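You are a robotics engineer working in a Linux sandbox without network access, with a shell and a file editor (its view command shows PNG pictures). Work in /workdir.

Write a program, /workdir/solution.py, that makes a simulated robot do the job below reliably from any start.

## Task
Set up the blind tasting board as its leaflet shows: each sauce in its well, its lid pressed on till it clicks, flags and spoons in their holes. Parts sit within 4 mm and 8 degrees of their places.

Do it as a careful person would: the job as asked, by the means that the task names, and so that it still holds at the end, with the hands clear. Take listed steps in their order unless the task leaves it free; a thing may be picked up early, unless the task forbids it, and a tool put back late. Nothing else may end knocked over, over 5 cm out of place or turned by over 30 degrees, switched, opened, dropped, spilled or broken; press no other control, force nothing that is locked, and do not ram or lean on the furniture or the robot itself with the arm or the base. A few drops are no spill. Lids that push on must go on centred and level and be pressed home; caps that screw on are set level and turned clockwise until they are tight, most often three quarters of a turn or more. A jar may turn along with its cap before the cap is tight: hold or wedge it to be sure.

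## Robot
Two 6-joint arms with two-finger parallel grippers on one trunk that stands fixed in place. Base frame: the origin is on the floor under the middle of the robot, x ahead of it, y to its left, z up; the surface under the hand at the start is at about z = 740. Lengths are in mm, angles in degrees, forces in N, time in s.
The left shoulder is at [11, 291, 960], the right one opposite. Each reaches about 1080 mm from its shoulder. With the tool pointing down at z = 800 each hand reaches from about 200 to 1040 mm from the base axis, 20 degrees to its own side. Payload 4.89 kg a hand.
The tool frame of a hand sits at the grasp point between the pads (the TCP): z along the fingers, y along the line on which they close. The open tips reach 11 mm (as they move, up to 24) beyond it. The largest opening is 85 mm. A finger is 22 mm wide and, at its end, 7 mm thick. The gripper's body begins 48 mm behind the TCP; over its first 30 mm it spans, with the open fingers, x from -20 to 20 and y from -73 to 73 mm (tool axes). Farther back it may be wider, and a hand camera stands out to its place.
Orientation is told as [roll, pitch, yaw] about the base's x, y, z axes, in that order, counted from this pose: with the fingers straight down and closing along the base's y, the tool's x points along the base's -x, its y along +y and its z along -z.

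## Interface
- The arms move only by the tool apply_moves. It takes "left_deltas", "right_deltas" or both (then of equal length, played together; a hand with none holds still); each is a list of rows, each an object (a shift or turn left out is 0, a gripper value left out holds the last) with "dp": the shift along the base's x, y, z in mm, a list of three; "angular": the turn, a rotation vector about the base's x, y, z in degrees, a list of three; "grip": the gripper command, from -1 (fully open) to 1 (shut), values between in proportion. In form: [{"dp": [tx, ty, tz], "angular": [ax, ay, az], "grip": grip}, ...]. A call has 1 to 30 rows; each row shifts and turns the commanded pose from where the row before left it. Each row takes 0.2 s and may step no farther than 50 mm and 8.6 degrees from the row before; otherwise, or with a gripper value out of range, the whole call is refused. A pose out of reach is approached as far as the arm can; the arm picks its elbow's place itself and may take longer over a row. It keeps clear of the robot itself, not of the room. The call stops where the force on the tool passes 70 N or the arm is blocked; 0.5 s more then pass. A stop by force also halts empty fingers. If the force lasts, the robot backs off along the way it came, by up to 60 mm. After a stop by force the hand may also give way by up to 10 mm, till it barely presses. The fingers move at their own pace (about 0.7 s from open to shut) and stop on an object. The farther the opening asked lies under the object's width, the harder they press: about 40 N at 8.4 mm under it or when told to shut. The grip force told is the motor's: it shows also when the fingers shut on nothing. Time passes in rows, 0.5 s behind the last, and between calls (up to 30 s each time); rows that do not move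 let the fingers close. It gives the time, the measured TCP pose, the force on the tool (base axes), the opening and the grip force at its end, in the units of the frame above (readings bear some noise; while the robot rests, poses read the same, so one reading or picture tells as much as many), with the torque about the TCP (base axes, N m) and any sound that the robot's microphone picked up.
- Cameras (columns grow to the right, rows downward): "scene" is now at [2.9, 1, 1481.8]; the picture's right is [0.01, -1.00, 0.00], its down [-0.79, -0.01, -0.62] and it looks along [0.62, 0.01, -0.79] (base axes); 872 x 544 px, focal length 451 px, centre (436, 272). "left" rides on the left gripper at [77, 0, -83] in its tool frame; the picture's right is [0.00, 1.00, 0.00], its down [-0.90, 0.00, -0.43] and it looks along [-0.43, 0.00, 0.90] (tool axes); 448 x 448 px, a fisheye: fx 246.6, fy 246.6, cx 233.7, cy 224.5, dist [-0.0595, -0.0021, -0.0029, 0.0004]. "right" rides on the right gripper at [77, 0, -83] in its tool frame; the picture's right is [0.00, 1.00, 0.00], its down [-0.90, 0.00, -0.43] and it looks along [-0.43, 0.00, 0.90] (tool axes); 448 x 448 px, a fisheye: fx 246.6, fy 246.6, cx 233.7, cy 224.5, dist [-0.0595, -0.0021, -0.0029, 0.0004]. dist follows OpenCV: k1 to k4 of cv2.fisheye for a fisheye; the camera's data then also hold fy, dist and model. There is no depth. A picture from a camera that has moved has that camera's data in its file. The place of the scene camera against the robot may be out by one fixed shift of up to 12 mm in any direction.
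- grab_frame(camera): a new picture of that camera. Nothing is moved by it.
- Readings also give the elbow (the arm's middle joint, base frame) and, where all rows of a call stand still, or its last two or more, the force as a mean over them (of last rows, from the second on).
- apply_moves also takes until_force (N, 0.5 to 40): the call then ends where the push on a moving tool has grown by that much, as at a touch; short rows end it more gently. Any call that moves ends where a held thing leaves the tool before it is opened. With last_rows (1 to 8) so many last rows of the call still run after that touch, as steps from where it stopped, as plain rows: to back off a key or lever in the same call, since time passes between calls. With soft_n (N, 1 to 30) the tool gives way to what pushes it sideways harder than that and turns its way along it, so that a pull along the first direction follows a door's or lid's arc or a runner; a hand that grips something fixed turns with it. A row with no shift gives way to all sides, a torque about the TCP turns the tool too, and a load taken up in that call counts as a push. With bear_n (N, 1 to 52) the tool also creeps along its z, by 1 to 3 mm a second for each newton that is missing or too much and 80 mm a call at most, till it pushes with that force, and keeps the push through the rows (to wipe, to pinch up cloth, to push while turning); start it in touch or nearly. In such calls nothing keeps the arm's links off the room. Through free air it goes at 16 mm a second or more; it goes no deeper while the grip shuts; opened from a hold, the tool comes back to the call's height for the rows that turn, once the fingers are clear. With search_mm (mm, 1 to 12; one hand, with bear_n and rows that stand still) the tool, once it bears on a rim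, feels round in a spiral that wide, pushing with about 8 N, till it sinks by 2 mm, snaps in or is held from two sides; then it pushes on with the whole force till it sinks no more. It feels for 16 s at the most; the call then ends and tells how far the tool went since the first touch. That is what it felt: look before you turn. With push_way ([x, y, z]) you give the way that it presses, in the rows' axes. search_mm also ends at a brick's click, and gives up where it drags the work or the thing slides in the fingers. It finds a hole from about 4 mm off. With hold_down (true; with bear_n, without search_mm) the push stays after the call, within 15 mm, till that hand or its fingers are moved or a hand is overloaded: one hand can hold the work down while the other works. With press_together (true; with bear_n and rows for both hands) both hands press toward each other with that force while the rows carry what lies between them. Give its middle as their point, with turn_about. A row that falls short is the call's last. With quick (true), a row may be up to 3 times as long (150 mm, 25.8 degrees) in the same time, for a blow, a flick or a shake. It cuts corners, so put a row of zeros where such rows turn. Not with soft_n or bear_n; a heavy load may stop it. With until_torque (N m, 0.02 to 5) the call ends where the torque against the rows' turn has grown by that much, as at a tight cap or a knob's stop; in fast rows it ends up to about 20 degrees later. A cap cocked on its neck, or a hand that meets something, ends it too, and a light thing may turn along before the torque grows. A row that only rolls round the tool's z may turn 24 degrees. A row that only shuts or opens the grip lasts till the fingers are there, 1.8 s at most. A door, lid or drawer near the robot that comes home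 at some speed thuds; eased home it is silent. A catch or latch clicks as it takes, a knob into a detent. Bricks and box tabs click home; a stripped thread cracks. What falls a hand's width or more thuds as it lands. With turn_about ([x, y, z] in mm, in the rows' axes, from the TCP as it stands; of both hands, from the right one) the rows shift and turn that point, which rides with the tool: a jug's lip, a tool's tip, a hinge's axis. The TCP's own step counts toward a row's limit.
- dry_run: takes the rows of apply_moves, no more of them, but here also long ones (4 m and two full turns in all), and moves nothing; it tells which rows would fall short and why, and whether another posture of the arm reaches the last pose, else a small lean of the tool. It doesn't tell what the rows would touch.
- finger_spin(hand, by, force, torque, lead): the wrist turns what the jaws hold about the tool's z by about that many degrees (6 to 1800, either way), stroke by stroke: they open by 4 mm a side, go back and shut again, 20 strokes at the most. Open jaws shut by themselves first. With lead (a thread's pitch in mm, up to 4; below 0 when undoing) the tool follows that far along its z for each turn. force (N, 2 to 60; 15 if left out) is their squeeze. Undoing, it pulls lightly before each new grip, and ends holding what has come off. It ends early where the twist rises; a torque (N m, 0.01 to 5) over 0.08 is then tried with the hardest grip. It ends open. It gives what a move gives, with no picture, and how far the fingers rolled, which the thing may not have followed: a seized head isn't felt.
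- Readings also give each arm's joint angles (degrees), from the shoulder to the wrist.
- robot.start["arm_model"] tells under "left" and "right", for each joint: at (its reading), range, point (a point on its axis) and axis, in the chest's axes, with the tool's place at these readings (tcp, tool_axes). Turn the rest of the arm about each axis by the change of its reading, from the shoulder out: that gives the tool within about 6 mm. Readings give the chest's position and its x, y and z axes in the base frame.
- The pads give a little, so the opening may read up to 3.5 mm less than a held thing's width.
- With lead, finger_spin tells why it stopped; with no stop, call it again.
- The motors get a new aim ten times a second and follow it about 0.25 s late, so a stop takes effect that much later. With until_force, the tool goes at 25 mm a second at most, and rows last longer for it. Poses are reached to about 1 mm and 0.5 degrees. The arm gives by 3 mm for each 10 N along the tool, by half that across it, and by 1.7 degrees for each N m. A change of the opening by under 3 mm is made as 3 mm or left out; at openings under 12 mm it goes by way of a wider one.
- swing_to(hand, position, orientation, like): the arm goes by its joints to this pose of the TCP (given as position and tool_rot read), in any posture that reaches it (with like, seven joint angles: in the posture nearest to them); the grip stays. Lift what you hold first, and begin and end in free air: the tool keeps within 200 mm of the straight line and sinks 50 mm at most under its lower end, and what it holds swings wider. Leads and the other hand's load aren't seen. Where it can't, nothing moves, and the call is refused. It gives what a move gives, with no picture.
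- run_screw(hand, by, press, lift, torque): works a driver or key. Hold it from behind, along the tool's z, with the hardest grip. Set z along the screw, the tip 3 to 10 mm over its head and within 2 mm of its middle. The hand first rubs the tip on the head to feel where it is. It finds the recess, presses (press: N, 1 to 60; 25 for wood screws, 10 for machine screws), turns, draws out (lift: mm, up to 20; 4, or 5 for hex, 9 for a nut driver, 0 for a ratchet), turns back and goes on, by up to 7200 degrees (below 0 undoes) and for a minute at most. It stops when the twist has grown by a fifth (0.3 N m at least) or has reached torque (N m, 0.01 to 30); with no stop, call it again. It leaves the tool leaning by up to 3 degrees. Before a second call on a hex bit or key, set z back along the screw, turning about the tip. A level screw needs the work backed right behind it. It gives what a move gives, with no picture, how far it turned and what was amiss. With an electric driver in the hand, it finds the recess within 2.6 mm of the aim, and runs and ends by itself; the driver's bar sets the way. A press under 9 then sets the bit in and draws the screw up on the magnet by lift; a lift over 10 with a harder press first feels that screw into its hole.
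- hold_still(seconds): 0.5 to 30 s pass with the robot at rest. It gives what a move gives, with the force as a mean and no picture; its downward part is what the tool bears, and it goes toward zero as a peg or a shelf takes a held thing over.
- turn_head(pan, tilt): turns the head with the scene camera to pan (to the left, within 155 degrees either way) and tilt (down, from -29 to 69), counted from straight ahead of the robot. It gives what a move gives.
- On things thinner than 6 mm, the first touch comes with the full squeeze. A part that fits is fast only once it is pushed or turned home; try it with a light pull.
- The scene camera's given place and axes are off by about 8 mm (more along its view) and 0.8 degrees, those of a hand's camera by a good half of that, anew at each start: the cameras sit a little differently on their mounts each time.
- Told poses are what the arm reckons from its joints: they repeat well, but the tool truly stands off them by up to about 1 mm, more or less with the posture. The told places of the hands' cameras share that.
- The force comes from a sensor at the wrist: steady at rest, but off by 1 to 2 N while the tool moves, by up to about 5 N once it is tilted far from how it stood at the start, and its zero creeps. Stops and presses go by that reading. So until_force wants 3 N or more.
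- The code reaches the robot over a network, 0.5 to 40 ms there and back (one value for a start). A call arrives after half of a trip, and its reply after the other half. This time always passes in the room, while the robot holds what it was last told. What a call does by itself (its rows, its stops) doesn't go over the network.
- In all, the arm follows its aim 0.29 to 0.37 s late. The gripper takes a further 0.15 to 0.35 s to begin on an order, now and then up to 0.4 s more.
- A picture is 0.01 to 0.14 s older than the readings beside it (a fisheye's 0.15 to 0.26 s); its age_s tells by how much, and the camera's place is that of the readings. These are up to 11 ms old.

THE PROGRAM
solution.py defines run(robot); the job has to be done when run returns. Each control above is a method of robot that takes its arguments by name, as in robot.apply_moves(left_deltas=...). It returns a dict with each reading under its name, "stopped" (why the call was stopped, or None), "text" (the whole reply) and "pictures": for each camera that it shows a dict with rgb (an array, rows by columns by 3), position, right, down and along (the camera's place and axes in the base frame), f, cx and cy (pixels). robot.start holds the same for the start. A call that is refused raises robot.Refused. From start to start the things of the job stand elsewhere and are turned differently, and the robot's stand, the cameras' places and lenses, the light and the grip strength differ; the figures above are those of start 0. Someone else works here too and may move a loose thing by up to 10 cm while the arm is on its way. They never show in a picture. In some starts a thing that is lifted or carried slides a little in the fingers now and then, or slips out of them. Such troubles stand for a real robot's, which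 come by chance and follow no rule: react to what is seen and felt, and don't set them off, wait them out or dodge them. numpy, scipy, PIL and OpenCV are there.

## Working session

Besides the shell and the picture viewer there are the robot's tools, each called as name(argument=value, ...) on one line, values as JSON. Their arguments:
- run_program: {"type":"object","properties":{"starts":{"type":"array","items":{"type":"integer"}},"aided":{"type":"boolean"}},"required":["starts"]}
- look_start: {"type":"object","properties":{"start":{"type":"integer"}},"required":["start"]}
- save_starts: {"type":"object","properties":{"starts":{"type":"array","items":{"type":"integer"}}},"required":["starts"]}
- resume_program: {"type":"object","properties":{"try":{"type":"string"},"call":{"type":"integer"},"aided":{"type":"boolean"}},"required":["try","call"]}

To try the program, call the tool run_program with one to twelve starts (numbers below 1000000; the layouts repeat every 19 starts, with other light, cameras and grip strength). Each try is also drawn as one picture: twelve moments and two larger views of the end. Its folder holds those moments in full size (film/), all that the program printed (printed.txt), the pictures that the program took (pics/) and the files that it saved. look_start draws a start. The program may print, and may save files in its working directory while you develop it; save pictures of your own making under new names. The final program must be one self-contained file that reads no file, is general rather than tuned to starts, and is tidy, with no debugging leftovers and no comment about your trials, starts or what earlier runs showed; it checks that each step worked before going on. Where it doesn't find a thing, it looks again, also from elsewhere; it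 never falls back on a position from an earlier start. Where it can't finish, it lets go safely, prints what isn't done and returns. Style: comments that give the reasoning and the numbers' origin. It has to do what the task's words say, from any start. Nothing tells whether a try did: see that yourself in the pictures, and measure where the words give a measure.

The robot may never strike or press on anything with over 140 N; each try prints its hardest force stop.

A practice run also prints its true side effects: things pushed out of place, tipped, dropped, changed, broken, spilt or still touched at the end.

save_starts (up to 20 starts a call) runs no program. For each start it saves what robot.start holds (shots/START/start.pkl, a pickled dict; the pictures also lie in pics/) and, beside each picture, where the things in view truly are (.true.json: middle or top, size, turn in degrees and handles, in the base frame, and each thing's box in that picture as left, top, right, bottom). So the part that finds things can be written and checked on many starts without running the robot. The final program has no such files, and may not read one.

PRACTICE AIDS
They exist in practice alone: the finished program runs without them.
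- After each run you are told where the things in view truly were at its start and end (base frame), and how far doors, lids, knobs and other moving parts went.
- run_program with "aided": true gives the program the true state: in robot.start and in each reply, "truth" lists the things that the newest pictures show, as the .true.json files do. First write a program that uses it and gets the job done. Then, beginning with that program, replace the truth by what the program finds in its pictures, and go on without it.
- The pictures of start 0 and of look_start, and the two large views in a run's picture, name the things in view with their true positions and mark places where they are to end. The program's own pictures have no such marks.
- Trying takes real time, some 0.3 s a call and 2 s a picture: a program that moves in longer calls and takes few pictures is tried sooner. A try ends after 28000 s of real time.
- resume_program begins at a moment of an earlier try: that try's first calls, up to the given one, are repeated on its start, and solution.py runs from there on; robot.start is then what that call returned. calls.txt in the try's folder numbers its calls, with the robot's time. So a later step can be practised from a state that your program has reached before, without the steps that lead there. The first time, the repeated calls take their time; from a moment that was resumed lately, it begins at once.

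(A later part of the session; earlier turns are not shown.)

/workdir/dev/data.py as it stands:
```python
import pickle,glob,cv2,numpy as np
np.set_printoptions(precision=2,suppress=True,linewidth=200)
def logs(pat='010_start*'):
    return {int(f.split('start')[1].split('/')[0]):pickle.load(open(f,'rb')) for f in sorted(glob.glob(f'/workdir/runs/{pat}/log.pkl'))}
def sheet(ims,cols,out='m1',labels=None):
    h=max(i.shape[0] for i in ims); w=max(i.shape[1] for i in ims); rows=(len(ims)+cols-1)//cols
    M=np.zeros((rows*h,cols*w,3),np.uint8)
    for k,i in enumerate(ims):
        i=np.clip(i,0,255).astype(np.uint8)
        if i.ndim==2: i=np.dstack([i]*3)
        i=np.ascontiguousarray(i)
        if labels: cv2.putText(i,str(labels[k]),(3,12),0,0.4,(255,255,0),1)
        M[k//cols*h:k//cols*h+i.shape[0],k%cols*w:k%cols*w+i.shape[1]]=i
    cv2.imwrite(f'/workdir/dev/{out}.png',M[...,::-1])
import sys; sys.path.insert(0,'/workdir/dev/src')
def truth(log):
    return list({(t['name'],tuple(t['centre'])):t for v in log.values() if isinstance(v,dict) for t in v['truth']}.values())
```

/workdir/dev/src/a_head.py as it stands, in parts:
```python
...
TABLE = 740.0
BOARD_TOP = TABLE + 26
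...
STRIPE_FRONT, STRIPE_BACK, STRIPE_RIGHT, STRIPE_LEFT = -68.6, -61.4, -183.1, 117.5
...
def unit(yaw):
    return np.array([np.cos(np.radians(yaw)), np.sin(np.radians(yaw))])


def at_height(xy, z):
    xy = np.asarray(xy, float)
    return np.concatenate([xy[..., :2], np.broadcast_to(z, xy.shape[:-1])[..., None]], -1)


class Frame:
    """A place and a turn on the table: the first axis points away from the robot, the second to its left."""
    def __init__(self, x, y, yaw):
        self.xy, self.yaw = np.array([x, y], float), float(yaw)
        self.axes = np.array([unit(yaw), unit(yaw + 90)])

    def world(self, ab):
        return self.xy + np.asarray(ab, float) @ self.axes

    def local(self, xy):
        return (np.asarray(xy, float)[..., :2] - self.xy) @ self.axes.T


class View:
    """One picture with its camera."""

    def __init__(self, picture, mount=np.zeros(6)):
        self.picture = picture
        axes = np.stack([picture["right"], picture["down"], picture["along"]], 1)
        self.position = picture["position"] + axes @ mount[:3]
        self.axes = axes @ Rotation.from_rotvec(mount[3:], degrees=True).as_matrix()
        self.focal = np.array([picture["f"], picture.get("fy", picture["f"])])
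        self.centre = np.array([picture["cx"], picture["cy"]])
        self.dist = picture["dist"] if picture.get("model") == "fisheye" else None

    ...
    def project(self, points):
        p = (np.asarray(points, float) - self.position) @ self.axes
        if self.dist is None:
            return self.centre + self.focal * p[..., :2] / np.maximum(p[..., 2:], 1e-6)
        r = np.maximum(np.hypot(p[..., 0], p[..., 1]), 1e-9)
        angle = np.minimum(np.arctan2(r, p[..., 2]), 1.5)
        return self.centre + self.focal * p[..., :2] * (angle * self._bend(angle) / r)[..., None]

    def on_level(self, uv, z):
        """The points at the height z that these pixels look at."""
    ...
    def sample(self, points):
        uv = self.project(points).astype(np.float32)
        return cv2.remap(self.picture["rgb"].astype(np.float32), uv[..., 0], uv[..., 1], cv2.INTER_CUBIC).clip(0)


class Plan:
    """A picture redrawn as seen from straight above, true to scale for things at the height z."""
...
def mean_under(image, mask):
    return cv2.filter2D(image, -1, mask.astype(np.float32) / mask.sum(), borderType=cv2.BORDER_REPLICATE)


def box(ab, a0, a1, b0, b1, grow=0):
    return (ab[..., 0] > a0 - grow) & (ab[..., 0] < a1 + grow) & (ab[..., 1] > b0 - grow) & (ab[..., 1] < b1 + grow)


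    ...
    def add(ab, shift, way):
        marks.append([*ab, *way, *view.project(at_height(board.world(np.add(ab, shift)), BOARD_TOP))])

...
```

View /workdir/dev/m1.png

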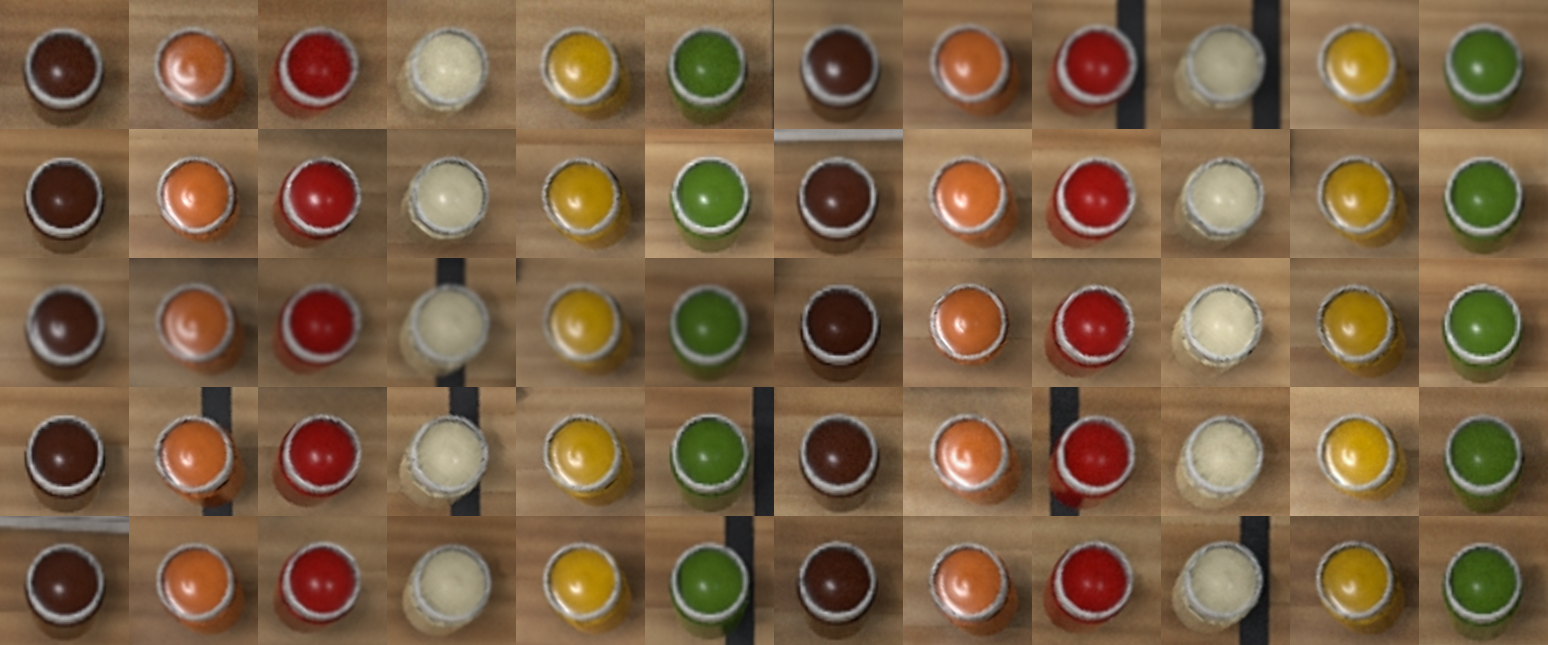

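```bash
cd /workdir/dev; python - <<'E'
s=open('src/a_head.py').read()
s=s.replace('def __init__(self, picture, mount=np.zeros(6)):\n        self.picture = picture\n','def __init__(self, picture, mount=np.zeros(6), white=np.full(3, 200.0)):\n        self.picture, self.gain = picture, (200 / white).astype(np.float32)\n')
s=s.replace('cv2.remap(self.picture["rgb"].astype(np.float32), uv','cv2.remap(self.picture["rgb"] * self.gain, uv')
s+='''

def stripe_white(view, board):
    ab = np.linspace([-65, STRIPE_RIGHT + 15], [-65, STRIPE_LEFT - 15], 30)
    return np.median(view.sample(at_height(board.world(ab), BOARD_TOP)[None])[0], 0)
'''
open('src/a_head.py','w').write(s)
E
cat > src/c_round.py <<'E'


JAR_HEIGHT, JAR_MOUTH, LID_HEIGHT, LID_RADIUS = 41.0, 16.6, 12.0, 23.0
SAUCES = {"ketchup": (0.78, 0.12, 0.10), "mustard": (0.53, 0.40, 0.07), "barbecue": (0.55, 0.27, 0.18),
          "mayonnaise": (0.365, 0.347, 0.288), "burger sauce": (0.55, 0.30, 0.15), "relish": (0.36, 0.51, 0.13)}
SPOKES = unit(np.arange(0, 360, 7.5)).T


def pallor(rgb):
    return (rgb.min(-1) + 4) / (rgb.max(-1) + 4)


def blueness(rgb):
    return np.log(rgb[..., 2] + 10)


def around(view, centre, radii):
    """Colours on circles about a point: one row for each spoke, one column for each radius."""
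    return view.sample(at_height(centre[:2] + SPOKES[:, None] * np.array(radii, float)[:, None], centre[2]))


def fit_circle(view, centre, radius, feature, free_height=False):
    """Fits a level circle to the place where the feature rises outward. Gives its middle and the share of it seen."""
    centre = np.array(centre, float)
    for reach in (4.0, 2.5, 2.0):
        radii = radius + np.arange(-reach - 1, reach + 1.1, 0.25)
        profiles = feature(around(view, centre, radii))
        profiles = (np.roll(profiles, 1, 0) + 2 * profiles + np.roll(profiles, -1, 0)) / 4
        slope = np.gradient(cv2.GaussianBlur(profiles, (9, 1), 2), axis=1)[:, 4:-4].clip(1e-9)
        weight = (slope / slope.max(1, keepdims=True)) ** 6
        edge = weight @ radii[4:-4] / weight.sum(1)
        sharp = (slope.max(1) / np.median(slope.max(1))).clip(0, 1)
        pixels = view.project(at_height(centre[:2] + SPOKES * edge[:, None], centre[2]))

        def errors(p):
            seen = view.on_level(pixels, p[2] if free_height else centre[2])
            return np.linalg.norm(seen[:, :2] - p[:2], axis=1) - radius

        fit = least_squares(lambda p: errors(p) * sharp, centre[:3 if free_height else 2], loss="cauchy", f_scale=0.5)
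        centre[:len(fit.x)] = fit.x
    return centre, np.mean((abs(errors(centre)) < 1.2) & (sharp > 0.3))


def sauce_in(view, centre):
    colour = np.median(around(view, centre, [5, 8, 11]).reshape(-1, 3), 0)
    share = colour / colour.sum()
    name = min(SAUCES, key=lambda n: np.linalg.norm(share - SAUCES[n]))
    if np.linalg.norm(share - SAUCES[name]) > (0.03 if name == "mayonnaise" else 0.13):
        return None
    if name in ("barbecue", "burger sauce"):
        neck = np.median(around(view, centre, [18]).max(-1))
        return "barbecue" if colour[0] < 0.8 * neck else "burger sauce"
    return name


def bright_rings(view, frame, half, z, radius):
    plan = Plan(view, frame, np.add(half, 30), z, 1.5)
    r = np.hypot(*np.mgrid[-20:21, -20:21]) * plan.step - radius
    blue = blueness(plan.rgb)
    score = mean_under(blue, abs(r) < 1.6) - mean_under(blue, abs(r - 6.5) < 2)
    peaks = (score > 0.22) & (score == cv2.dilate(score, np.ones((15, 15))))
    return at_height(plan.xy[20:-20, 20:-20][peaks[20:-20, 20:-20]], z)


def find_jars(view, frame, half, floor=TABLE):
    found = []
    for guess in bright_rings(view, frame, half, floor + JAR_HEIGHT, 18):
        if sauce_in(view, guess) is None:
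            continue
        centre, seen = fit_circle(view, guess, JAR_MOUTH, pallor)
        inside, neck = pallor(around(view, centre, [12, 18])).T
        ring = np.percentile(neck - inside, 20) / max(1 - np.median(inside), 0.1)
        found.append((sauce_in(view, centre), centre, seen, ring))
    return found


def find_lids(view, frame, half, floor=TABLE):
    found = []
    for guess in bright_rings(view, frame, half, floor + LID_HEIGHT, 20):
        top = around(view, guess, [0, 6, 12, 17])
        if np.percentile(pallor(top), 10) < 0.8:
            continue
        centre, seen = fit_circle(view, guess, LID_RADIUS, lambda rgb: -blueness(rgb))
        top = around(view, centre, [0, 6, 12, 19])
        wood = np.mean(pallor(around(view, centre, [34])) < 0.72)
        found.append(("lid", centre, seen, wood, np.median(pallor(top)), np.percentile(top, 5) / np.median(top), np.median(top)))
    return found
E
cat > data2.py <<'E'
from data import *
exec(''.join(open('/workdir/dev/src/'+f).read() for f in ('a_head.py','b_arm.py','c_round.py')))
def views(log):
    b=Frame(*log['board']); W={}
    for side in ('left','right'):
        W[side]=np.mean([stripe_white(View(log[f'{side}_cal{k}']['pic'],log[side+'_mount']),b) for k in range(1,4)],0)
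    return b,{n:View(e['pic'],log[e['side']+'_mount'],W[e['side']]) for n,e in log.items() if isinstance(e,dict) and e['side']!='scene'}
E
cat > t_jar.py <<'E'
from data2 import *
import time
L=logs(); rows={'jar':[],'lid':[]}; false=[]; t0=time.time(); n=0
for k,log in L.items():
    b,V=views(log); T=[t for t in truth(log) if 'sample' in t['name']]
    for name,v in V.items():
        if 'rack' in name or name[-4:] in('cal1','cal2','cal3'): continue
        c=Frame(*(v.position[:2]+[30,0]),0); half=(220,260) if 'hov' not in name else (130,150); n+=1
        for kind,F in (('jar',find_jars),('lid',find_lids)):
            for f in F(v,c,half):
                t=min(T,key=lambda t:np.linalg.norm(f[1][:2]-t['centre'][:2])); d=f[1][:2]-t['centre'][:2]
                if np.linalg.norm(d)<6 and f[0] and f[0] in t['name']:
                    u=f[1][:2]-v.position[:2]; ang=np.degrees(np.arctan2(np.linalg.norm(u),v.position[2]-f[1][2])); u/=np.linalg.norm(u)
                    rows[kind].append((k,name,f[0],d@u,d@[-u[1],u[0]],ang,*f[2:]))
                else: false.append((k,name,f[0],f[1].round(),np.array(f[2:]),t['name'][:12] if np.linalg.norm(d)<40 else '',np.linalg.norm(d).round()))
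print('time',(time.time()-t0)/n)
for kind in rows:
  for nm in sorted({r[2] for r in rows[kind]}):
    for hov in (0,1):
        A=np.array([r[3:] for r in rows[kind] if r[2]==nm and ('hov' in r[1])==hov])
        print(nm,hov,len(A),'rad',A[:,0].mean().round(2),A[:,0].std().round(2),'tan',A[:,1].std().round(2),'min',A[:,3:].min(0),'p10',np.percentile(A[:,3:],10,axis=0),'med',np.median(A[:,3:],0))
print(len(false))
for f in sorted(false,key=lambda f:-f[4][0]*(f[4][1]>0.08))[:30]: print(*f)
E
python t_jar.py
```

```text
time 0.3292530983686447
barbecue 0 29 rad -1.19 2.42 tan 1.8 min [ 0.33 -0.51] p10 [ 0.42 -0.19] med [0.48 0.23]
barbecue 1 16 rad -0.87 1.48 tan 0.96 min [0.46 0.1 ] p10 [0.49 0.22] med [0.62 0.75]
burger sauce 0 22 rad 0.11 0.9 tan 1.29 min [0.56 0.24] p10 [0.63 0.36] med [0.84 0.6 ]
burger sauce 1 24 rad -0.31 0.55 tan 0.79 min [0.73 0.22] p10 [0.78 0.37] med [0.88 0.7 ]
ketchup 0 19 rad -0.76 2.01 tan 1.82 min [0.4  0.25] p10 [0.44 0.26] med [0.58 0.58]
ketchup 1 23 rad -0.36 1.31 tan 0.99 min [0.46 0.34] p10 [0.52 0.6 ] med [0.69 0.79]
mayonnaise 0 22 rad -0.13 1.29 tan 1.31 min [ 0.42 -0.51] p10 [ 0.56 -0.34] med [0.75 0.03]
mayonnaise 1 26 rad -0.44 0.69 tan 0.76 min [ 0.65 -0.12] p10 [0.79 0.04] med [1.   0.49]
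mustard 0 31 rad -0.03 1.03 tan 1.47 min [0.52 0.  ] p10 [0.6  0.33] med [0.71 0.52]
mustard 1 19 rad -0.19 0.73 tan 0.91 min [0.65 0.36] p10 [0.8  0.49] med [0.85 0.7 ]
relish 0 26 rad -0.81 1.91 tan 1.25 min [0.42 0.17] p10 [0.47 0.26] med [0.57 0.49]
relish 1 22 rad 0.28 0.58 tan 0.57 min [0.48 0.34] p10 [0.59 0.45] med [0.73 0.77]
lid 0 62 rad -0.39 0.71 tan 1.56 min [  0.75   0.62   0.99   0.94 160.95] p10 [  1.     0.98   0.99   0.97 190.4 ] med [  1.     1.     0.99   0.98 217.98]
lid 1 29 rad -0.29 0.32 tan 0.56 min [  1.     0.79   0.99   0.88 174.47] p10 [  1.     0.98   0.99   0.93 181.52] med [  1.     1.     0.99   0.97 192.66]
1343
1 left_sur0 lid [507. 328. 752.] [  1.     1.     0.99   0.99 234.71]  115.0
1 left_sur0 lid [589. 323. 752.] [  1.     1.     0.99   0.98 238.27]  195.0
1 left_sur1 lid [473. 447. 752.] [  1.     0.73   0.99   0.97 192.82]  116.0
1 left_sur1 lid [509. 329. 752.] [  1.     1.     0.99   0.97 229.35]  116.0
1 left_sur1 lid [590. 323. 752.] [  1.     1.     0.99   0.98 228.6 ]  196.0
1 left_sur1 lid [662. 380. 752.] [  1.     0.81   0.99   0.99 225.56]  266.0
1 left_sur2 lid [473. 448. 752.] [  1.     0.73   0.99   0.98 203.62]  117.0
1 left_sur2 lid [509. 330. 752.] [  1.     1.     1.     0.99 204.31]  115.0
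1 left_sur2 lid [590. 324. 752.] [  1.     1.     0.99   0.98 203.07]  197.0
1 left_hov1 lid [473. 449. 752.] [  1.     0.77   1.     0.99 243.28]  118.0
10 left_cal0 burger sauce [ 578. -255.  781.] [1.   0.43] mustard samp 2.0
10 left_cal0 lid [764. 220. 752.] [  1.     1.     0.99   0.98 230.24]  191.0
10 left_sur0 lid [645. 275. 752.] [  1.     1.     0.99   0.98 195.26]  79.0
10 left_sur0 lid [763. 220. 752.] [  1.     1.     0.99   0.98 200.92]  190.0
10 left_sur0 lid [860. 105. 752.] [  1.     1.     0.99   0.98 187.64]  316.0
10 left_sur1 lid [644. 275. 752.] [  1.     1.     0.99   0.96 221.86]  79.0
10 left_sur1 lid [728. 333. 752.] [  1.     0.77   0.99   0.98 210.71]  180.0
10 left_sur1 lid [763. 220. 752.] [  1.     1.     0.99   0.98 204.25]  190.0
10 left_sur1 lid [860. 105. 752.] [  1.     1.     0.99   0.96 196.13]  316.0
10 left_sur2 lid [644. 274. 752.] [  1.     1.     0.99   0.97 198.86]  78.0
10 left_sur2 lid [763. 219. 752.] [  1.     1.     0.99   0.98 188.79]  190.0
10 left_hov0 lid [644. 274. 752.] [  1.     1.     0.99   0.98 203.21]  78.0
10 right_cal0 lid [764. 218. 752.] [  1.     1.     1.     0.99 208.14]  192.0
10 right_sur0 lid [861. 102. 752.] [  1.     1.     0.99   0.99 187.39]  318.0
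11 left_cal0 lid [351. 266. 752.] [  1.     1.     0.99   0.99 236.98]  85.0
11 left_sur0 lid [350. 266. 752.] [  1.     1.     0.99   0.99 208.57]  85.0
11 left_sur0 lid [591. 340. 752.] [  1.     1.     1.     0.99 216.64]  320.0
11 left_sur0 lid [612. 234. 752.] [  1.     1.     0.99   0.98 220.1 ]  346.0
11 left_sur1 lid [350. 267. 752.] [  1.     1.     0.99   0.97 208.65]  85.0
11 left_sur1 lid [590. 340. 752.] [  1.     1.     0.99   0.98 213.84]  320.0<string>:324: RuntimeWarning: invalid value encountered in divide
```

```bash
cd /workdir/dev; cat > t_pol.py <<'E'
from data2 import *
L=logs(); ims=[];lab=[]
for k in (1,2,3,5):
    log=L[k]; b,V=views(log)
    for t in truth(log):
        if t['name'][:4] not in ('barb','mayo','must','ketc'): continue
        n=min((f'right_hov{j}' for j in range(6)),key=lambda n:np.linalg.norm(log[n]['pos'][:2]-t['centre'][:2])); v=V[n]
        c,seen=fit_circle(v,[*t['centre'][:2],781],JAR_MOUTH,pallor)
        P=around(v,np.array([*t['centre'][:2],781.]),np.arange(10,26,.25))
        im=np.hstack([P,np.dstack([pallor(P)*255]*3),np.dstack([P[...,2]*1.4]*3)])
        ims.append(cv2.resize(im,None,fx=2,fy=3,interpolation=cv2.INTER_NEAREST)); lab.append(f"{k} {t['name'][:5]} {(c[:2]-t['centre'][:2]).round(1)} {seen:.2f}")
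v=views(L[10])[1]['left_cal0']; ims.append(Plan(v,Frame(578,-255,180),(35,35),781,.5).rgb); lab.append('')
sheet(ims,4,labels=lab)
E
python t_pol.py
```

```text
(no output)
```

View /workdir/dev/m1.png

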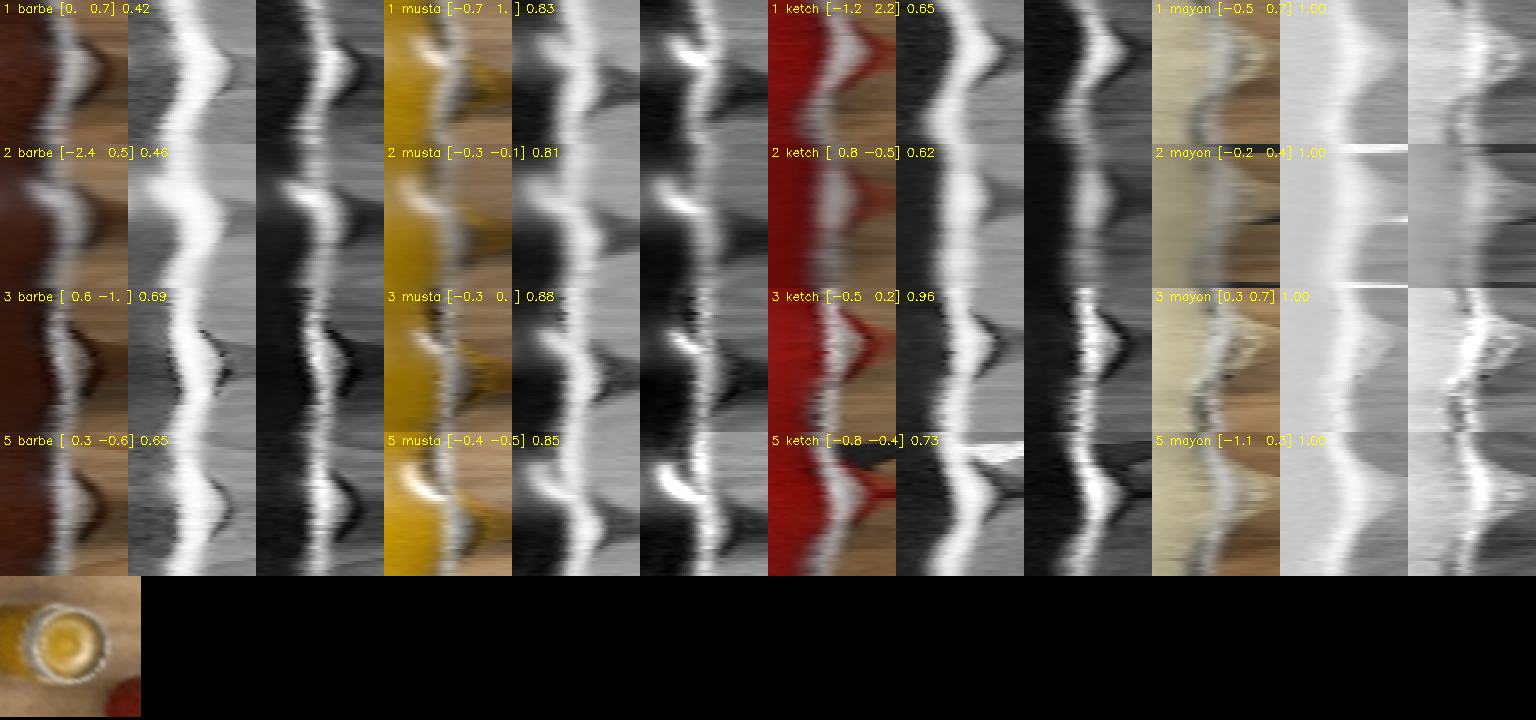

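```bash
cd /workdir/dev; python - <<'E'
s=open('src/c_round.py').read()
a=s.index('def fit_circle'); b=s.index('def bright_rings')
s=s[:a]+'''def fit_circle(view, centre, radius, feature):
    """Fits a level circle to where the feature rises outward. Gives its middle, radius and the share of it seen."""
    circle, z = np.array([*centre[:2], radius], float), centre[2]
    for reach in (4.0, 2.5, 2.0):
        radii = circle[2] + np.arange(-reach - 1, reach + 1.1, 0.25)
        profiles = feature(around(view, [*circle[:2], z], radii))
        profiles = (np.roll(profiles, 1, 0) + 2 * profiles + np.roll(profiles, -1, 0)) / 4
        slope = np.gradient(cv2.GaussianBlur(profiles, (9, 1), 2), axis=1)[:, 4:-4].clip(1e-5)
        weight = (slope / slope.max(1, keepdims=True)) ** 6
        edge = circle[:2] + SPOKES * (weight @ radii[4:-4] / weight.sum(1))[:, None]
        sharp = (slope.max(1) / np.median(slope.max(1))).clip(0, 1)

        def errors(c):
            return np.append((np.linalg.norm(edge - c[:2], axis=1) - c[2]) * sharp, 0.3 * (c[2] - radius))

        circle = least_squares(errors, circle, loss="cauchy", f_scale=0.5).x
    seen = np.mean((abs(errors(circle)[:-1]) < sharp) & (sharp > 0.3))
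    return np.array([*circle[:2], z]), circle[2], seen


def fit_mouth(view, centre, sauce):
    return fit_circle(view, centre, JAR_MOUTH, pallor if sauce == "mayonnaise" else lambda rgb: rgb[..., 2])


def fit_lid(view, centre):
    return fit_circle(view, centre, LID_RADIUS, lambda rgb: -rgb[..., 2])


def sauce_colour(view, centre):
    colours = around(view, centre, [4, 7, 10, 12]).reshape(-1, 3)
    return np.median(colours[pallor(colours) <= np.median(pallor(colours))], 0)


def sauce_in(view, centre):
    colour = sauce_colour(view, centre)
    hue = np.log((colour[1] + 4) / (colour[0] + 4))
    if pallor(colour) > 0.62:
        return "mayonnaise" if 0.7 < pallor(colour) < 0.88 and -0.12 < hue < 0.02 and colour[0] > 90 else None
    if hue > 0.1:
        return "relish" if colour[2] < colour[0] else None
    if hue < -1.0:
        return "ketchup"
    if hue > -0.42:
        return "mustard" if pallor(colour) < 0.42 else None
    return "barbecue" if colour[0] < 108 else "burger sauce"


'''+s[b:]
a=s.index('def find_jars')
s=s[:a]+'''def find_jars(view, frame, half, floor=TABLE):
    found = []
    for guess in bright_rings(view, frame, half, floor + JAR_HEIGHT, 18):
        sauce = sauce_in(view, guess)
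        if sauce:
            centre, radius, seen = fit_mouth(view, guess, sauce)
            inside, neck = pallor(around(view, centre, [12, 18])).T
            ring = np.median(neck - inside) / max(1 - np.median(inside), 0.1)
            found.append((sauce_in(view, centre), centre, seen, ring, radius, np.median(neck), *sauce_colour(view,centre)))
    return found


def find_lids(view, frame, half, floor=TABLE):
    found = []
    for guess in bright_rings(view, frame, half, floor + LID_HEIGHT, 20):
        if np.percentile(pallor(around(view, guess, [0, 6, 12, 17])), 10) > 0.85:
            centre, radius, seen = fit_lid(view, guess)
            top = around(view, centre, [0, 6, 12, 19])
            wood = np.mean(pallor(around(view, centre, [34])) < 0.72)
            if seen > 0.7 and abs(radius - LID_RADIUS) < 1.5 and wood > 0.4 and np.percentile(top, 5) > 0.75 * np.median(top) > 80:
                found.append(("lid", centre, seen, wood, radius, np.percentile(top, 5) / np.median(top), np.median(top)))
    return found
'''
s=s.replace("centre[:2] + SPOKES[:, None] * np.array(radii, float)[:, None], centre[2]","np.add(centre[:2], SPOKES[:, None] * np.array(radii, float)[:, None]), centre[2]")
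open('src/c_round.py','w').write(s)
t=open('t_jar.py').read()
t=t.replace("                else: false","                elif kind=='lid': lids.setdefault(k,[]).append(f[1][:2])\n                else: false").replace("false=[];","false=[]; lids={};")
t=t.replace("[:30]: print(*f)","[:16]: print(*f)\nfor k,P in lids.items():\n    C=[]\n    for p in P:\n        if all(np.linalg.norm(p-c)>8 for c in C): C.append(p)\n    print(k,len(C),end='; ')")
t=t.replace(",'p10',np.percentile(A[:,3:],10,axis=0),'med',np.median(A[:,3:],0))",",'med',np.median(A[:,3:],0),'max',A[:,5:].max(0))")
open('t_jar.py','w').write(t)
E
python t_jar.py
```

```text
time 0.2219001442193985
barbecue 0 38 rad -0.65 0.7 tan 1.32 min [ 0.75  0.64 15.27  0.81 46.66 20.81 10.98] med [ 0.93  0.79 16.05  0.89 60.72 30.71 19.41] max [16.65  0.94 82.12 48.63 38.04]
barbecue 1 19 rad -0.35 0.74 tan 0.95 min [ 0.83  0.7  16.18  0.91 38.27 16.21  8.21] med [ 1.    0.91 16.58  0.96 61.48 28.71 17.06] max [16.81  0.97 75.21 43.89 37.1 ]
burger sauce 0 24 rad 0.22 0.68 tan 1.26 min [  0.6    0.45  15.79   0.73 144.09  73.3   30.  ] med [  0.95   0.68  16.39   0.78 176.93  93.92  42.47] max [ 16.76   0.86 214.1  118.68  82.34]
burger sauce 1 25 rad -0.08 0.48 tan 0.77 min [  0.79   0.73  16.16   0.81 122.26  61.11  23.31] med [  0.92   0.81  16.69   0.87 170.33  88.13  36.74] max [ 16.89   0.9  208.11 108.96  65.42]
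ketchup 0 31 rad -0.3 0.84 tan 1.68 min [ 0.67  0.66 14.96  0.7  93.91 13.64 10.29] med [  0.96   0.76  15.96   0.82 121.42  21.23  18.55] max [ 16.77   0.87 163.13  37.49  34.83]
ketchup 1 29 rad -0.1 0.8 tan 1.01 min [ 0.6   0.72 15.91  0.84 91.15 12.17  9.29] med [  1.     0.87  16.47   0.9  124.59  18.76  14.97] max [ 16.87   0.94 174.2   47.12  46.35]
mayonnaise 0 24 rad -0.82 1.14 tan 1.25 min [  0.62   0.18  13.73   0.83 140.27 132.62 108.2 ] med [  0.88   0.39  15.91   0.9  165.84 157.57 131.56] max [ 16.34   0.92 215.82 205.32 171.  ]
mayonnaise 1 26 rad -0.61 0.69 tan 0.75 min [  0.75   0.45  15.87   0.88 121.9  114.52  92.14] med [  1.     0.66  16.4    0.93 169.57 161.32 134.04] max [ 16.64   0.96 200.46 191.76 163.77]
mustard 0 34 rad -0.21 0.93 tan 1.41 min [  0.69   0.53  14.68   0.7  140.37 103.76   1.18] med [  0.99   0.69  16.07   0.76 163.81 126.16   8.41] max [ 16.68   0.81 189.27 145.56  54.25]
mustard 1 21 rad 0.0 0.6 tan 0.89 min [ 0.83  0.69 16.27  0.8  88.78 65.98  0.96] med [  0.9    0.83  16.6    0.87 167.54 128.1    8.27] max [ 16.89   0.9  190.12 146.4   63.42]
relish 0 30 rad -0.45 0.75 tan 1.19 min [ 0.69  0.58 15.15  0.83 47.6  69.21 15.51] med [ 0.96  0.8  16.29  0.89 65.77 89.85 25.86] max [ 16.73   0.94  80.05 106.83  52.97]
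relish 1 24 rad -0.01 0.57 tan 0.59 min [ 0.77  0.73 16.09  0.89 45.76 66.97 14.18] med [ 1.    0.89 16.62  0.94 64.38 92.38 23.1 ] max [ 16.87   0.96  82.8  112.06  54.52]
lid 0 62 rad -0.3 0.7 tan 1.59 min [  0.88   0.62  22.41   0.94 160.95] med [  1.     1.    22.64   0.98 218.05] max [ 23.43   0.99 258.73]
lid 1 29 rad -0.24 0.32 tan 0.58 min [  1.     0.79  22.42   0.88 174.51] med [  1.     1.    22.6    0.97 192.73] max [ 22.78   0.99 239.12]
126
13 right_hov3 burger sauce [ 340. -132.  781.] [  1.     0.74  16.7    0.93 153.64  60.21  59.98] ketchup samp 3.0
3 right_hov3 burger sauce [ 275. -124.  781.] [  1.     0.76  16.84   0.94 157.03  62.09  61.58] ketchup samp 1.0
3 right_hov5 burger sauce [ 276. -125.  781.] [  0.98   0.79  16.86   0.95 151.29  66.07  66.38] ketchup samp 1.0
3 right_sur2 burger sauce [ 275. -125.  781.] [  0.96   0.62  16.73   0.9  134.45  65.07  65.78] ketchup samp 1.0
11 left_cal0 burger sauce [276.  87. 781.] [  0.85   0.7   16.57   0.89 160.42  60.48  59.26] ketchup samp 1.0
4 right_sur2 burger sauce [371. -29. 781.] [  0.75   0.56  16.81   0.88 136.96  62.17  63.27] ketchup samp 3.0
13 left_sur2 mustard [516. 536. 781.] [ 0.71  0.19 14.53  0.88 91.7  66.56 21.27]  252.0
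6 right_cal0 None [652. -43. 781.] [ 0.71  0.18 15.09  0.84 26.15 18.02  8.83] mustard samp 2.0
2 left_sur0 burger sauce [ 409. -117.  781.] [  0.69   0.29  15.83   0.55 133.63  70.53  31.27] burger sauce 35.0
2 right_sur1 mustard [ 430. -259.  781.] [ 0.69  0.2  14.87  0.61 96.38 65.32 21.49] mustard samp 34.0
6 left_cal0 mustard [639.  47. 781.] [ 0.69  0.12 14.59  0.69 57.47 38.81 21.36] barbecue sau 31.0
4 right_sur0 mustard [ 414. -142.  781.] [  0.67   0.28  16.35   0.5  107.33  73.87  11.68] mustard samp 32.0
2 left_sur2 mustard [614. 385. 781.] [ 0.62  0.15 12.51  0.86 84.55 61.98 18.24]  198.0
13 left_sur2 mustard [566. 555. 781.] [  0.6    0.17  13.34   0.52 113.7   80.78  19.5 ]  301.0
4 right_hov4 relish [ 452. -291.  781.] [ 0.58  0.09 16.65  0.56 63.   88.89 23.4 ] relish sampl 16.0
1 right_hov5 None [ 414. -135.  781.] [ 0.54  0.09 13.89  0.53 82.09 57.36 37.22] barbecue sau 36.0
1 4; 10 4; 11 4; 13 4; 2 4; 3 4; 4 4; 5 4; 6 4; 9 4; 
```

```bash
cd /workdir/dev; python - <<'E'
s=open('src/c_round.py').read()
a=s.index('def sauce_colour'); b=s.index('def bright_rings')
s=s[:a]+'''def sauce_in(view, centre):
    colours = around(view, centre, [4, 7, 10, 12]).reshape(-1, 3)
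    colour = np.median(colours[pallor(colours) <= np.median(pallor(colours))], 0)
    red, green = colour[:2] - colour[2]
    if max(red, green) < 12:
        return None
    hue = green / max(red, 1)
    if pallor(colour) > 0.66:
        return "mayonnaise" if 0.65 < hue < 1.05 and colour[0] > 70 else None
    if hue > 1.15:
        return "relish"
    if hue > 0.6:
        return "mustard"
    if hue < 0.14:
        return "ketchup"
    return "barbecue" if red < 68 else "burger sauce"


'''+s[b:]
s=s.replace('''            found.append((sauce_in(view, centre), centre, seen, ring, radius, np.median(neck), *sauce_colour(view,centre)))''','''            if (seen > 0.55 and abs(radius - JAR_MOUTH) < 1.8 and sauce_in(view, centre) == sauce
                    and np.median(neck) > 0.68 and ring > (0.15 if sauce == "mayonnaise" else 0.4)):
                found.append((sauce, centre, seen, ring, radius))''')
a=s.index('SAUCES ='); b=s.index('SPOKES =')
s=s[:a]+s[b:]
open('src/c_round.py','w').write(s)
E
python t_jar.py | cut -c1-150; cat >> data2.py <<'E'
def true_rack(log):
    S=sorted([t for t in truth(log) if 'spoon' in t['name']],key=lambda t:t['centre'][1]); yaw=S[0]['yaw']+90
    m=np.mean([t['centre'][:2] for t in S],0); return Frame(*(m+132*unit(yaw+90)),yaw)
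E
cat > t_rack0.py <<'E'
from data2 import *
L=logs(); ims=[];lab=[]
for k in (1,3,4,6,13):
    log=L[k]; b,V=views(log); r=true_rack(log)
    for n in ('right_sur0','left_rack0','right_rack1','right_rack2'):
        ims.append(Plan(V[n],r,(45,200),764,1.0).rgb[::-1,::-1]*1.2); lab.append((k,n))
for k in (1,3,4,6,13):
    log=L[k]; b,V=views(log); r=true_rack(log)
    for n in ('right_cal0','left_cal0','left_cal2','left_rack1'):
        z,bb=np.meshgrid(np.arange(860,760,-1.),np.arange(200,-201,-1.),indexing='ij')
        ims.append(V[n].sample(at_height(r.world(np.stack([0*bb-2,bb],-1)),z))*1.2); lab.append((k,n))
sheet(ims,4,labels=lab)
E
python t_rack0.py
```

```text
time 0.354670937359333
barbecue 0 38 rad -0.65 0.7 tan 1.32 min [ 0.75  0.64 15.27] med [ 0.93  0.79 16.05] max [16.65]
barbecue 1 22 rad -0.28 0.77 tan 0.94 min [ 0.75  0.55 16.18] med [ 1.   0.9 16.6] max [16.85]
burger sauce 0 24 rad 0.22 0.68 tan 1.26 min [ 0.6   0.45 15.79] med [ 0.95  0.68 16.39] max [16.76]
burger sauce 1 25 rad -0.08 0.48 tan 0.77 min [ 0.79  0.73 16.16] med [ 0.92  0.81 16.69] max [16.89]
ketchup 0 34 rad -0.26 0.83 tan 1.68 min [ 0.67  0.56 14.96] med [ 0.96  0.75 16.09] max [16.81]
ketchup 1 32 rad -0.11 0.8 tan 1.05 min [ 0.6   0.72 15.91] med [ 1.    0.86 16.47] max [16.87]
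mayonnaise 0 19 rad -0.43 0.88 tan 1.26 min [ 0.62  0.18 15.34] med [ 0.85  0.49 15.95] max [16.34]
mayonnaise 1 26 rad -0.61 0.69 tan 0.75 min [ 0.75  0.45 15.87] med [ 1.    0.66 16.4 ] max [16.64]
mustard 0 33 rad -0.16 0.91 tan 1.43 min [ 0.69  0.53 15.33] med [ 1.    0.69 16.08] max [16.68]
mustard 1 21 rad 0.0 0.6 tan 0.89 min [ 0.83  0.69 16.27] med [ 0.9   0.83 16.6 ] max [16.89]
relish 0 30 rad -0.45 0.75 tan 1.19 min [ 0.69  0.58 15.15] med [ 0.96  0.8  16.29] max [16.73]
relish 1 24 rad -0.01 0.57 tan 0.59 min [ 0.77  0.73 16.09] med [ 1.    0.89 16.62] max [16.87]
lid 0 62 rad -0.3 0.7 tan 1.59 min [  0.88   0.62  22.41   0.94 160.95] med [  1.     1.    22.64   0.98 218.05] max [ 23.43   0.99 258.73]
lid 1 29 rad -0.24 0.32 tan 0.58 min [  1.     0.79  22.42   0.88 174.51] med [  1.     1.    22.6    0.97 192.73] max [ 22.78   0.99 239.12]
0
1 4; 10 4; 11 4; 13 4; 2 4; 3 4; 4 4; 5 4; 6 4; 9 4; 
```

View /workdir/dev/m1.png

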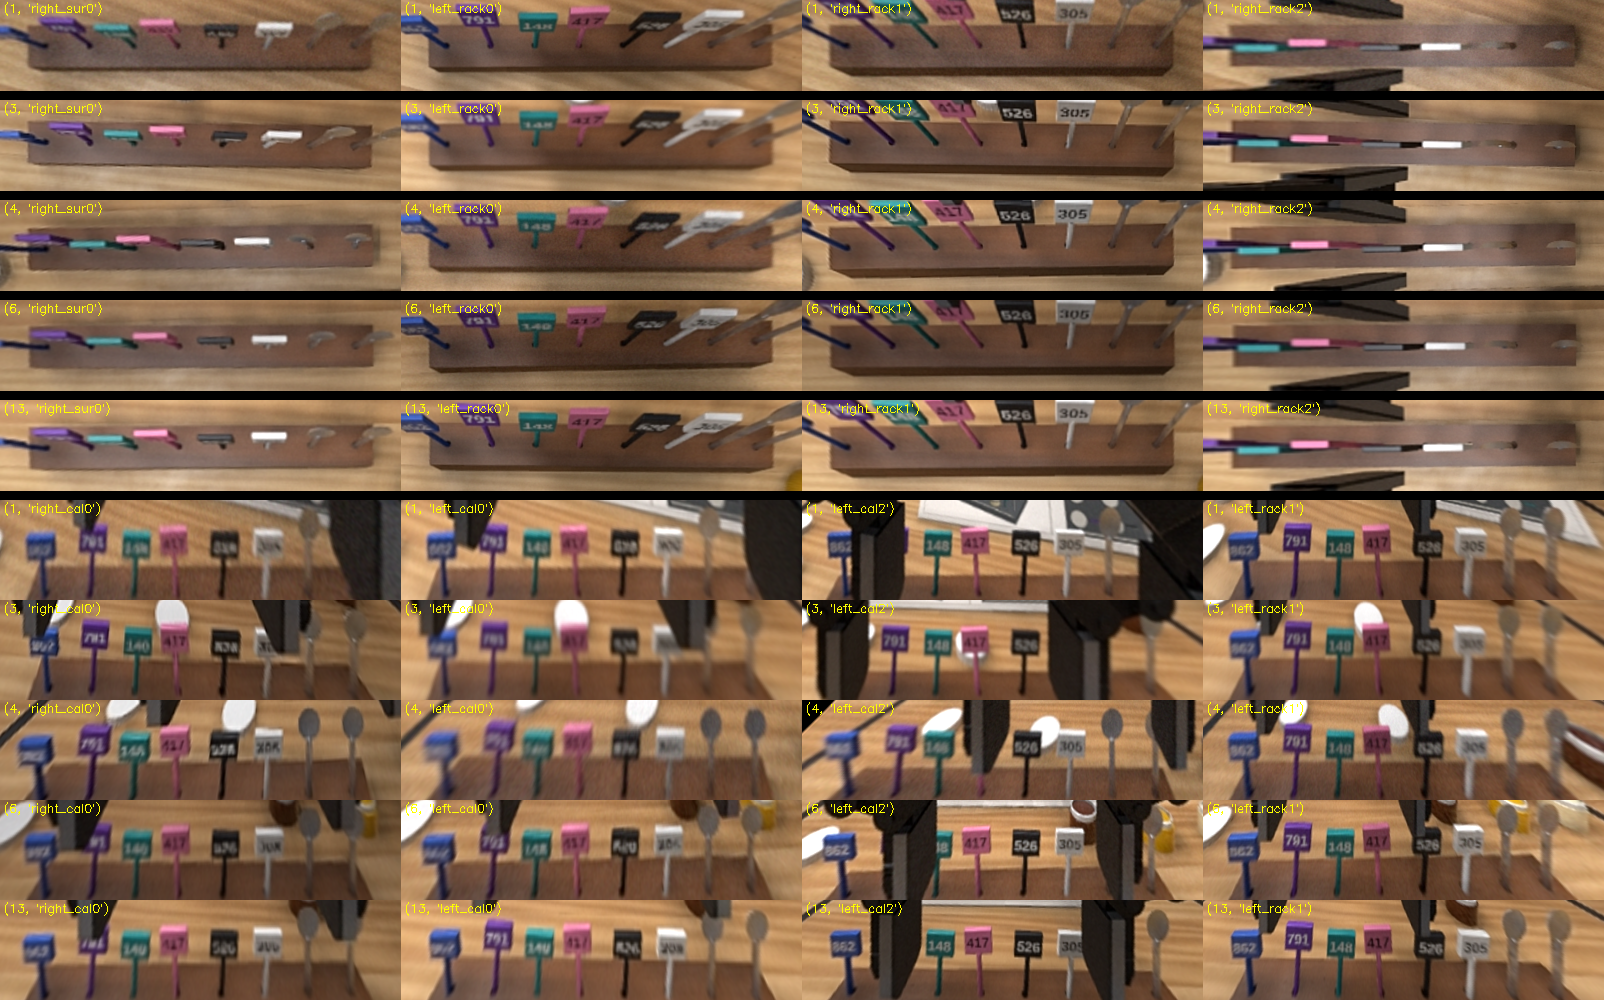

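```bash
cd /workdir/dev; cat > src/d_rack.py <<'E'


RACK_TOP, RACK_HALF = TABLE + 24, np.array([20.0, 172.0])
RACK_SLOTS = [(0, 154 - 44 * k) for k in range(8)]
FLAG_COLOURS = {"white": (150, 145, 140), "blue": (40, 65, 135), "pink": (165, 85, 115),
                "teal": (35, 100, 95), "black": (35, 33, 30), "purple": (80, 40, 115)}


def find_rack(view, frame, half):
    plan = Plan(view, frame, np.add(half, 200), RACK_TOP - 5, 2.5)
    rgb = plan.rgb
    hue = (rgb[..., 1] - rgb[..., 2]) / np.maximum(rgb[..., 0] - rgb[..., 2], 1)
    brown = (hue > 0.05) & (hue < 0.43) & (pallor(rgb) < 0.82) & (rgb[..., 0] > rgb[..., 1])
    brown = brown.astype(np.float32)
    offsets = np.moveaxis(np.mgrid[-80:81, -80:81], 0, -1) * plan.step
    outline = -RACK_HALF[0], RACK_HALF[0], -RACK_HALF[1], RACK_HALF[1]
    green = np.log(rgb[..., 1] + 4)
    best = (0.0, None)
    for yaw in range(-36, 37, 2):
        ab = Frame(0, 0, yaw).local(offsets)
        inside, rim = box(ab, *outline), box(ab, *outline, 12) & ~box(ab, *outline)
        score = ((mean_under(brown, inside) - mean_under(brown, rim)).clip(0)
                 * (mean_under(green, rim) - mean_under(green, inside)).clip(0))[80:-80, 80:-80]
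        i, j = np.unravel_index(score.argmax(), score.shape)
        if score[i, j] > best[0]:
            best = score[i, j], Frame(*plan.xy[i + 80, j + 80], frame.yaw + yaw)
    return best


def fit_rack(view, rack, half=RACK_HALF):
    """Fits the rack's outline: its top edges, and its foot on the sides that face the camera."""
    start = rack
    for reach in (9, 5, 3):
        across, edges = np.arange(-reach - 1.5, reach + 1.6, 0.5), []
        for axis, count in ((0, 24), (1, 5)):
            for sign in (-1, 1):
                out, along = np.eye(2)[axis] * sign, np.eye(2)[1 - axis]
                z = TABLE if rack.local(view.position) @ out > half[axis] else RACK_TOP
                for t in np.linspace(-1, 1, count) * (half[1 - axis] - 6):
                    ab = out * half[axis] + (t + np.arange(-2, 3))[:, None, None] * along + across[:, None] * out
                    rgb = view.sample(at_height(rack.world(ab), z)).mean(0)
                    slope = np.gradient(cv2.GaussianBlur(rgb[None, :, 1], (7, 1), 1.5)[0])[3:-3]
                    k = slope.argmax()
                    if slope[k] > 0.012 * rgb[k + 3, 1] and pallor(rgb[[k, k + 6]]).max() < 0.8:
                        weight = (slope.clip(0) / slope[k]) ** 6
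                        edges.append([*rack.world(ab[2, 3:-3].T @ weight / weight.sum()), *out, half[axis]])
        edges = np.array(edges).reshape(-1, 5)

        def errors(p):
            off = (Frame(*p).local(edges[:, :2]) * edges[:, 2:4]).sum(1) - edges[:, 4]
            return np.append(off, 0.02 * (p - [*start.xy, start.yaw]))

        fit = least_squares(errors, [*rack.xy, rack.yaw], loss="cauchy", f_scale=0.7)
        rack = Frame(*fit.x)
    good = abs(fit.fun[:-3]) < 1.2
    sides = [np.sum(good & (edges[:, 2:4] == out).all(1)) for out in ((1, 0), (-1, 0), (0, 1), (0, -1))]
    return rack, sides, [np.median(fit.fun[:-3][(edges[:, 2:4] == out).all(1)]) for out in ((1, 0), (-1, 0), (0, 1), (0, -1))]


def plate_colour(view, frame, ab, foot):
    b, z = np.meshgrid(np.arange(-9.0, 10), foot + np.arange(66.0, 82))
    points = at_height(frame.world(np.add(ab, np.stack([0 * b - 2, b], -1))), z)
    return np.median(view.sample(points).reshape(-1, 3), 0)
E
sed -i "s/'c_round.py')/'c_round.py','d_rack.py')/" data2.py
cat > t_rack.py <<'E'
from data2 import *
import warnings; warnings.simplefilter('ignore')
L=logs(); cols=[]; res={}
for k,log in L.items():
    b,V=views(log); r=true_rack(log)
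    for n in ('right_sur0','left_sur0','right_cal0'):
        s,f=find_rack(V[n],Frame(*b.world([150,-10]),0),(110,150))
        g,sides,off=fit_rack(V[n],f)
        if n!='left_sur0': print(k,n,round(s,2),r.local(f.xy),round(f.yaw-r.yaw,1),'fit',r.local(g.xy),round(g.yaw-r.yaw,2),np.array(sides))
        res.setdefault(n,[]).append([s,*r.local(g.xy),g.yaw-r.yaw,*sides,*off])
    for n in ('right_rack0','right_rack1','right_rack2','left_rack0','left_rack1','left_rack2'):
        g,sides,off=fit_rack(V[n],Frame(*r.xy+[2,-2],r.yaw+.5)); res.setdefault(n,[]).append([0,*r.local(g.xy),g.yaw-r.yaw,*sides,*off])
    cols.append([plate_colour(V['left_rack0'],r,s,744) for s in RACK_SLOTS])
for n,A in res.items(): print(n,'mean',np.nanmean(A,0),'\n   std',np.nanstd(A,0)[1:4],'min',np.min(A,0)[[0,4,5,6,7]])
print(np.median(cols,0).round(),np.std(cols,0).round(),sep='\n')
E
python t_rack.py
```

```text
1 right_sur0 0.22 [-4.6   0.22] 1.0 fit [-1.12  0.66] 0.06 [ 5 24  3  4]
1 right_cal0 0.2 [-11.85   2.16] -1.0 fit [-7.22  0.81] -4.0 [6 6 4 0]
10 right_sur0 0.19 [1.87 0.51] 0.0 fit [-0.39 -0.5 ] 0.24 [ 2 24  3  5]
10 right_cal0 0.21 [-8.1  -0.19] 0.0 fit [ 0.25 -0.95] 0.05 [19 24  4  5]
11 right_sur0 0.17 [ 0.82 -0.5 ] -1.0 fit [-1.33 -0.9 ] 0.0 [ 0 24  4  4]
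11 right_cal0 0.18 [-9.22  1.83] -1.0 fit [-1.13 -1.01] -0.24 [ 6 24  4  5]
13 right_sur0 0.19 [-2.29  1.54] 1.0 fit [-1.91 -1.01] 0.56 [ 5 24  4  3]
13 right_cal0 0.21 [-9.79  1.67] 1.0 fit [-0.51  1.64] 0.54 [15 24  4  5]
2 right_sur0 0.15 [-2.04  0.87] 0.0 fit [-0.41 -0.35] -0.01 [ 8 23  3  3]
2 right_cal0 0.2 [-9.54 -1.63] 0.0 fit [-0.12 -0.94] -0.27 [20 24  4  5]
3 right_sur0 0.19 [ 0.43 -2.06] -1.0 fit [0.54 0.65] -0.69 [ 0 24  3  4]
3 right_cal0 0.22 [-9.56 -1.54] -1.0 fit [ 0.66 -0.07] -0.79 [17 22  5  5]
4 right_sur0 0.14 [ 0.1  -2.03] 1.0 fit [-2.91 -0.56] 0.71 [ 0 24  1  4]
4 right_cal0 0.18 [-12.45   0.25] 1.0 fit [-8.07  1.27] 4.06 [6 6 3 4]
5 right_sur0 0.23 [-5.48  2.45] 1.0 fit [-1.71 -0.01] 0.14 [ 3 24  4  4]
5 right_cal0 0.21 [-13.35   1.7 ] 1.0 fit [-2.12  0.18] 0.76 [15 18  4  5]
6 right_sur0 0.19 [-1.03 -2.25] 0.0 fit [-1.7  -0.82] 0.32 [ 1 24  4  4]
6 right_cal0 0.21 [-8.7   2.49] 0.0 fit [-0.68  0.31] 0.31 [15 24  4  5]
9 right_sur0 0.2 [-2.31 -1.79] 0.0 fit [-1.1  -0.15] -0.26 [ 0 24  3  5]
9 right_cal0 0.21 [-9.89  0.45] 0.0 fit [-0.95 -0.95] -0.28 [13 23  4  5]
right_sur0 mean [ 0.19 -1.2  -0.3   0.11  2.4  23.9   3.2   4.    1.76  0.29  0.08  0.13] 
   std [0.91 0.56 0.38] min [ 0.14  0.   23.    1.    3.  ]
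left_sur0 mean [ 0.18 -0.42  0.01  0.17  5.   22.5   3.3   4.5   1.59  0.44 -0.24 -0.23] 
   std [1.21 0.76 0.4 ] min [ 0.15  0.   16.    3.    4.  ]
right_cal0 mean [ 0.2  -1.99  0.03  0.01 13.2  19.5   4.    4.4   0.68  0.36 -0.14 -0.16] 
   std [2.93 0.94 1.85] min [0.18 6.   6.   3.   0.  ]
right_rack0 mean [ 0.   -0.82  0.09  0.09  1.8  24.    4.    4.3   1.55  0.12  0.17  0.12] 
   std [0.81 0.55 0.41] min [ 0.  0. 24.  4.  4.]
right_rack1 mean [ 0.   -0.54  0.09  0.05  6.6  23.9   4.    5.    1.43  0.27  0.15  0.06] 
   std [0.76 0.63 0.4 ] min [ 0.  5. 23.  4.  5.]
right_rack2 mean [ 0.    0.4  -0.75  0.01 14.3   8.7   4.    2.1   0.9   1.25  0.29  1.27] 
   std [0.78 0.92 0.5 ] min [0. 0. 0. 3. 1.]
left_rack0 mean [ 0.   -0.59  0.21  0.08  2.3  24.    3.6   4.2   1.69  0.13 -0.14 -0.18] 
   std [0.93 0.71 0.39] min [ 0.  1. 24.  3.  4.]
left_rack1 mean [ 0.   -0.41  0.16  0.07  8.1  24.    4.8   4.8   1.32  0.31 -0.1  -0.17] 
   std [0.99 0.8  0.4 ] min [ 0.  5. 24.  4.  4.]
left_rack2 mean [ 0.   -0.44 -0.13  0.06  2.7  23.3   4.    3.8   1.78  0.31  0.03  0.11] 
   std [1.08 0.81 0.4 ] min [ 0.  0. 17.  3.  2.]
[[ 52.  60.  95.]
 [ 76.  52.  81.]
 [ 31.  73.  70.]
 [ 98.  52.  65.]
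 [ 30.  27.  27.]
 [118. 112. 108.]
 [ 97.  78.  64.]
 [105.  86.  69.]]
[[ 5.  8. 12.]
 [ 7.  6.  6.]
 [ 6.  5.  5.]
 [ 6.  4.  5.]
 [12. 11. 10.]
 [12. 12. 12.]
 [ 8.  7.  6.]
 [23. 16.  9.]]
```

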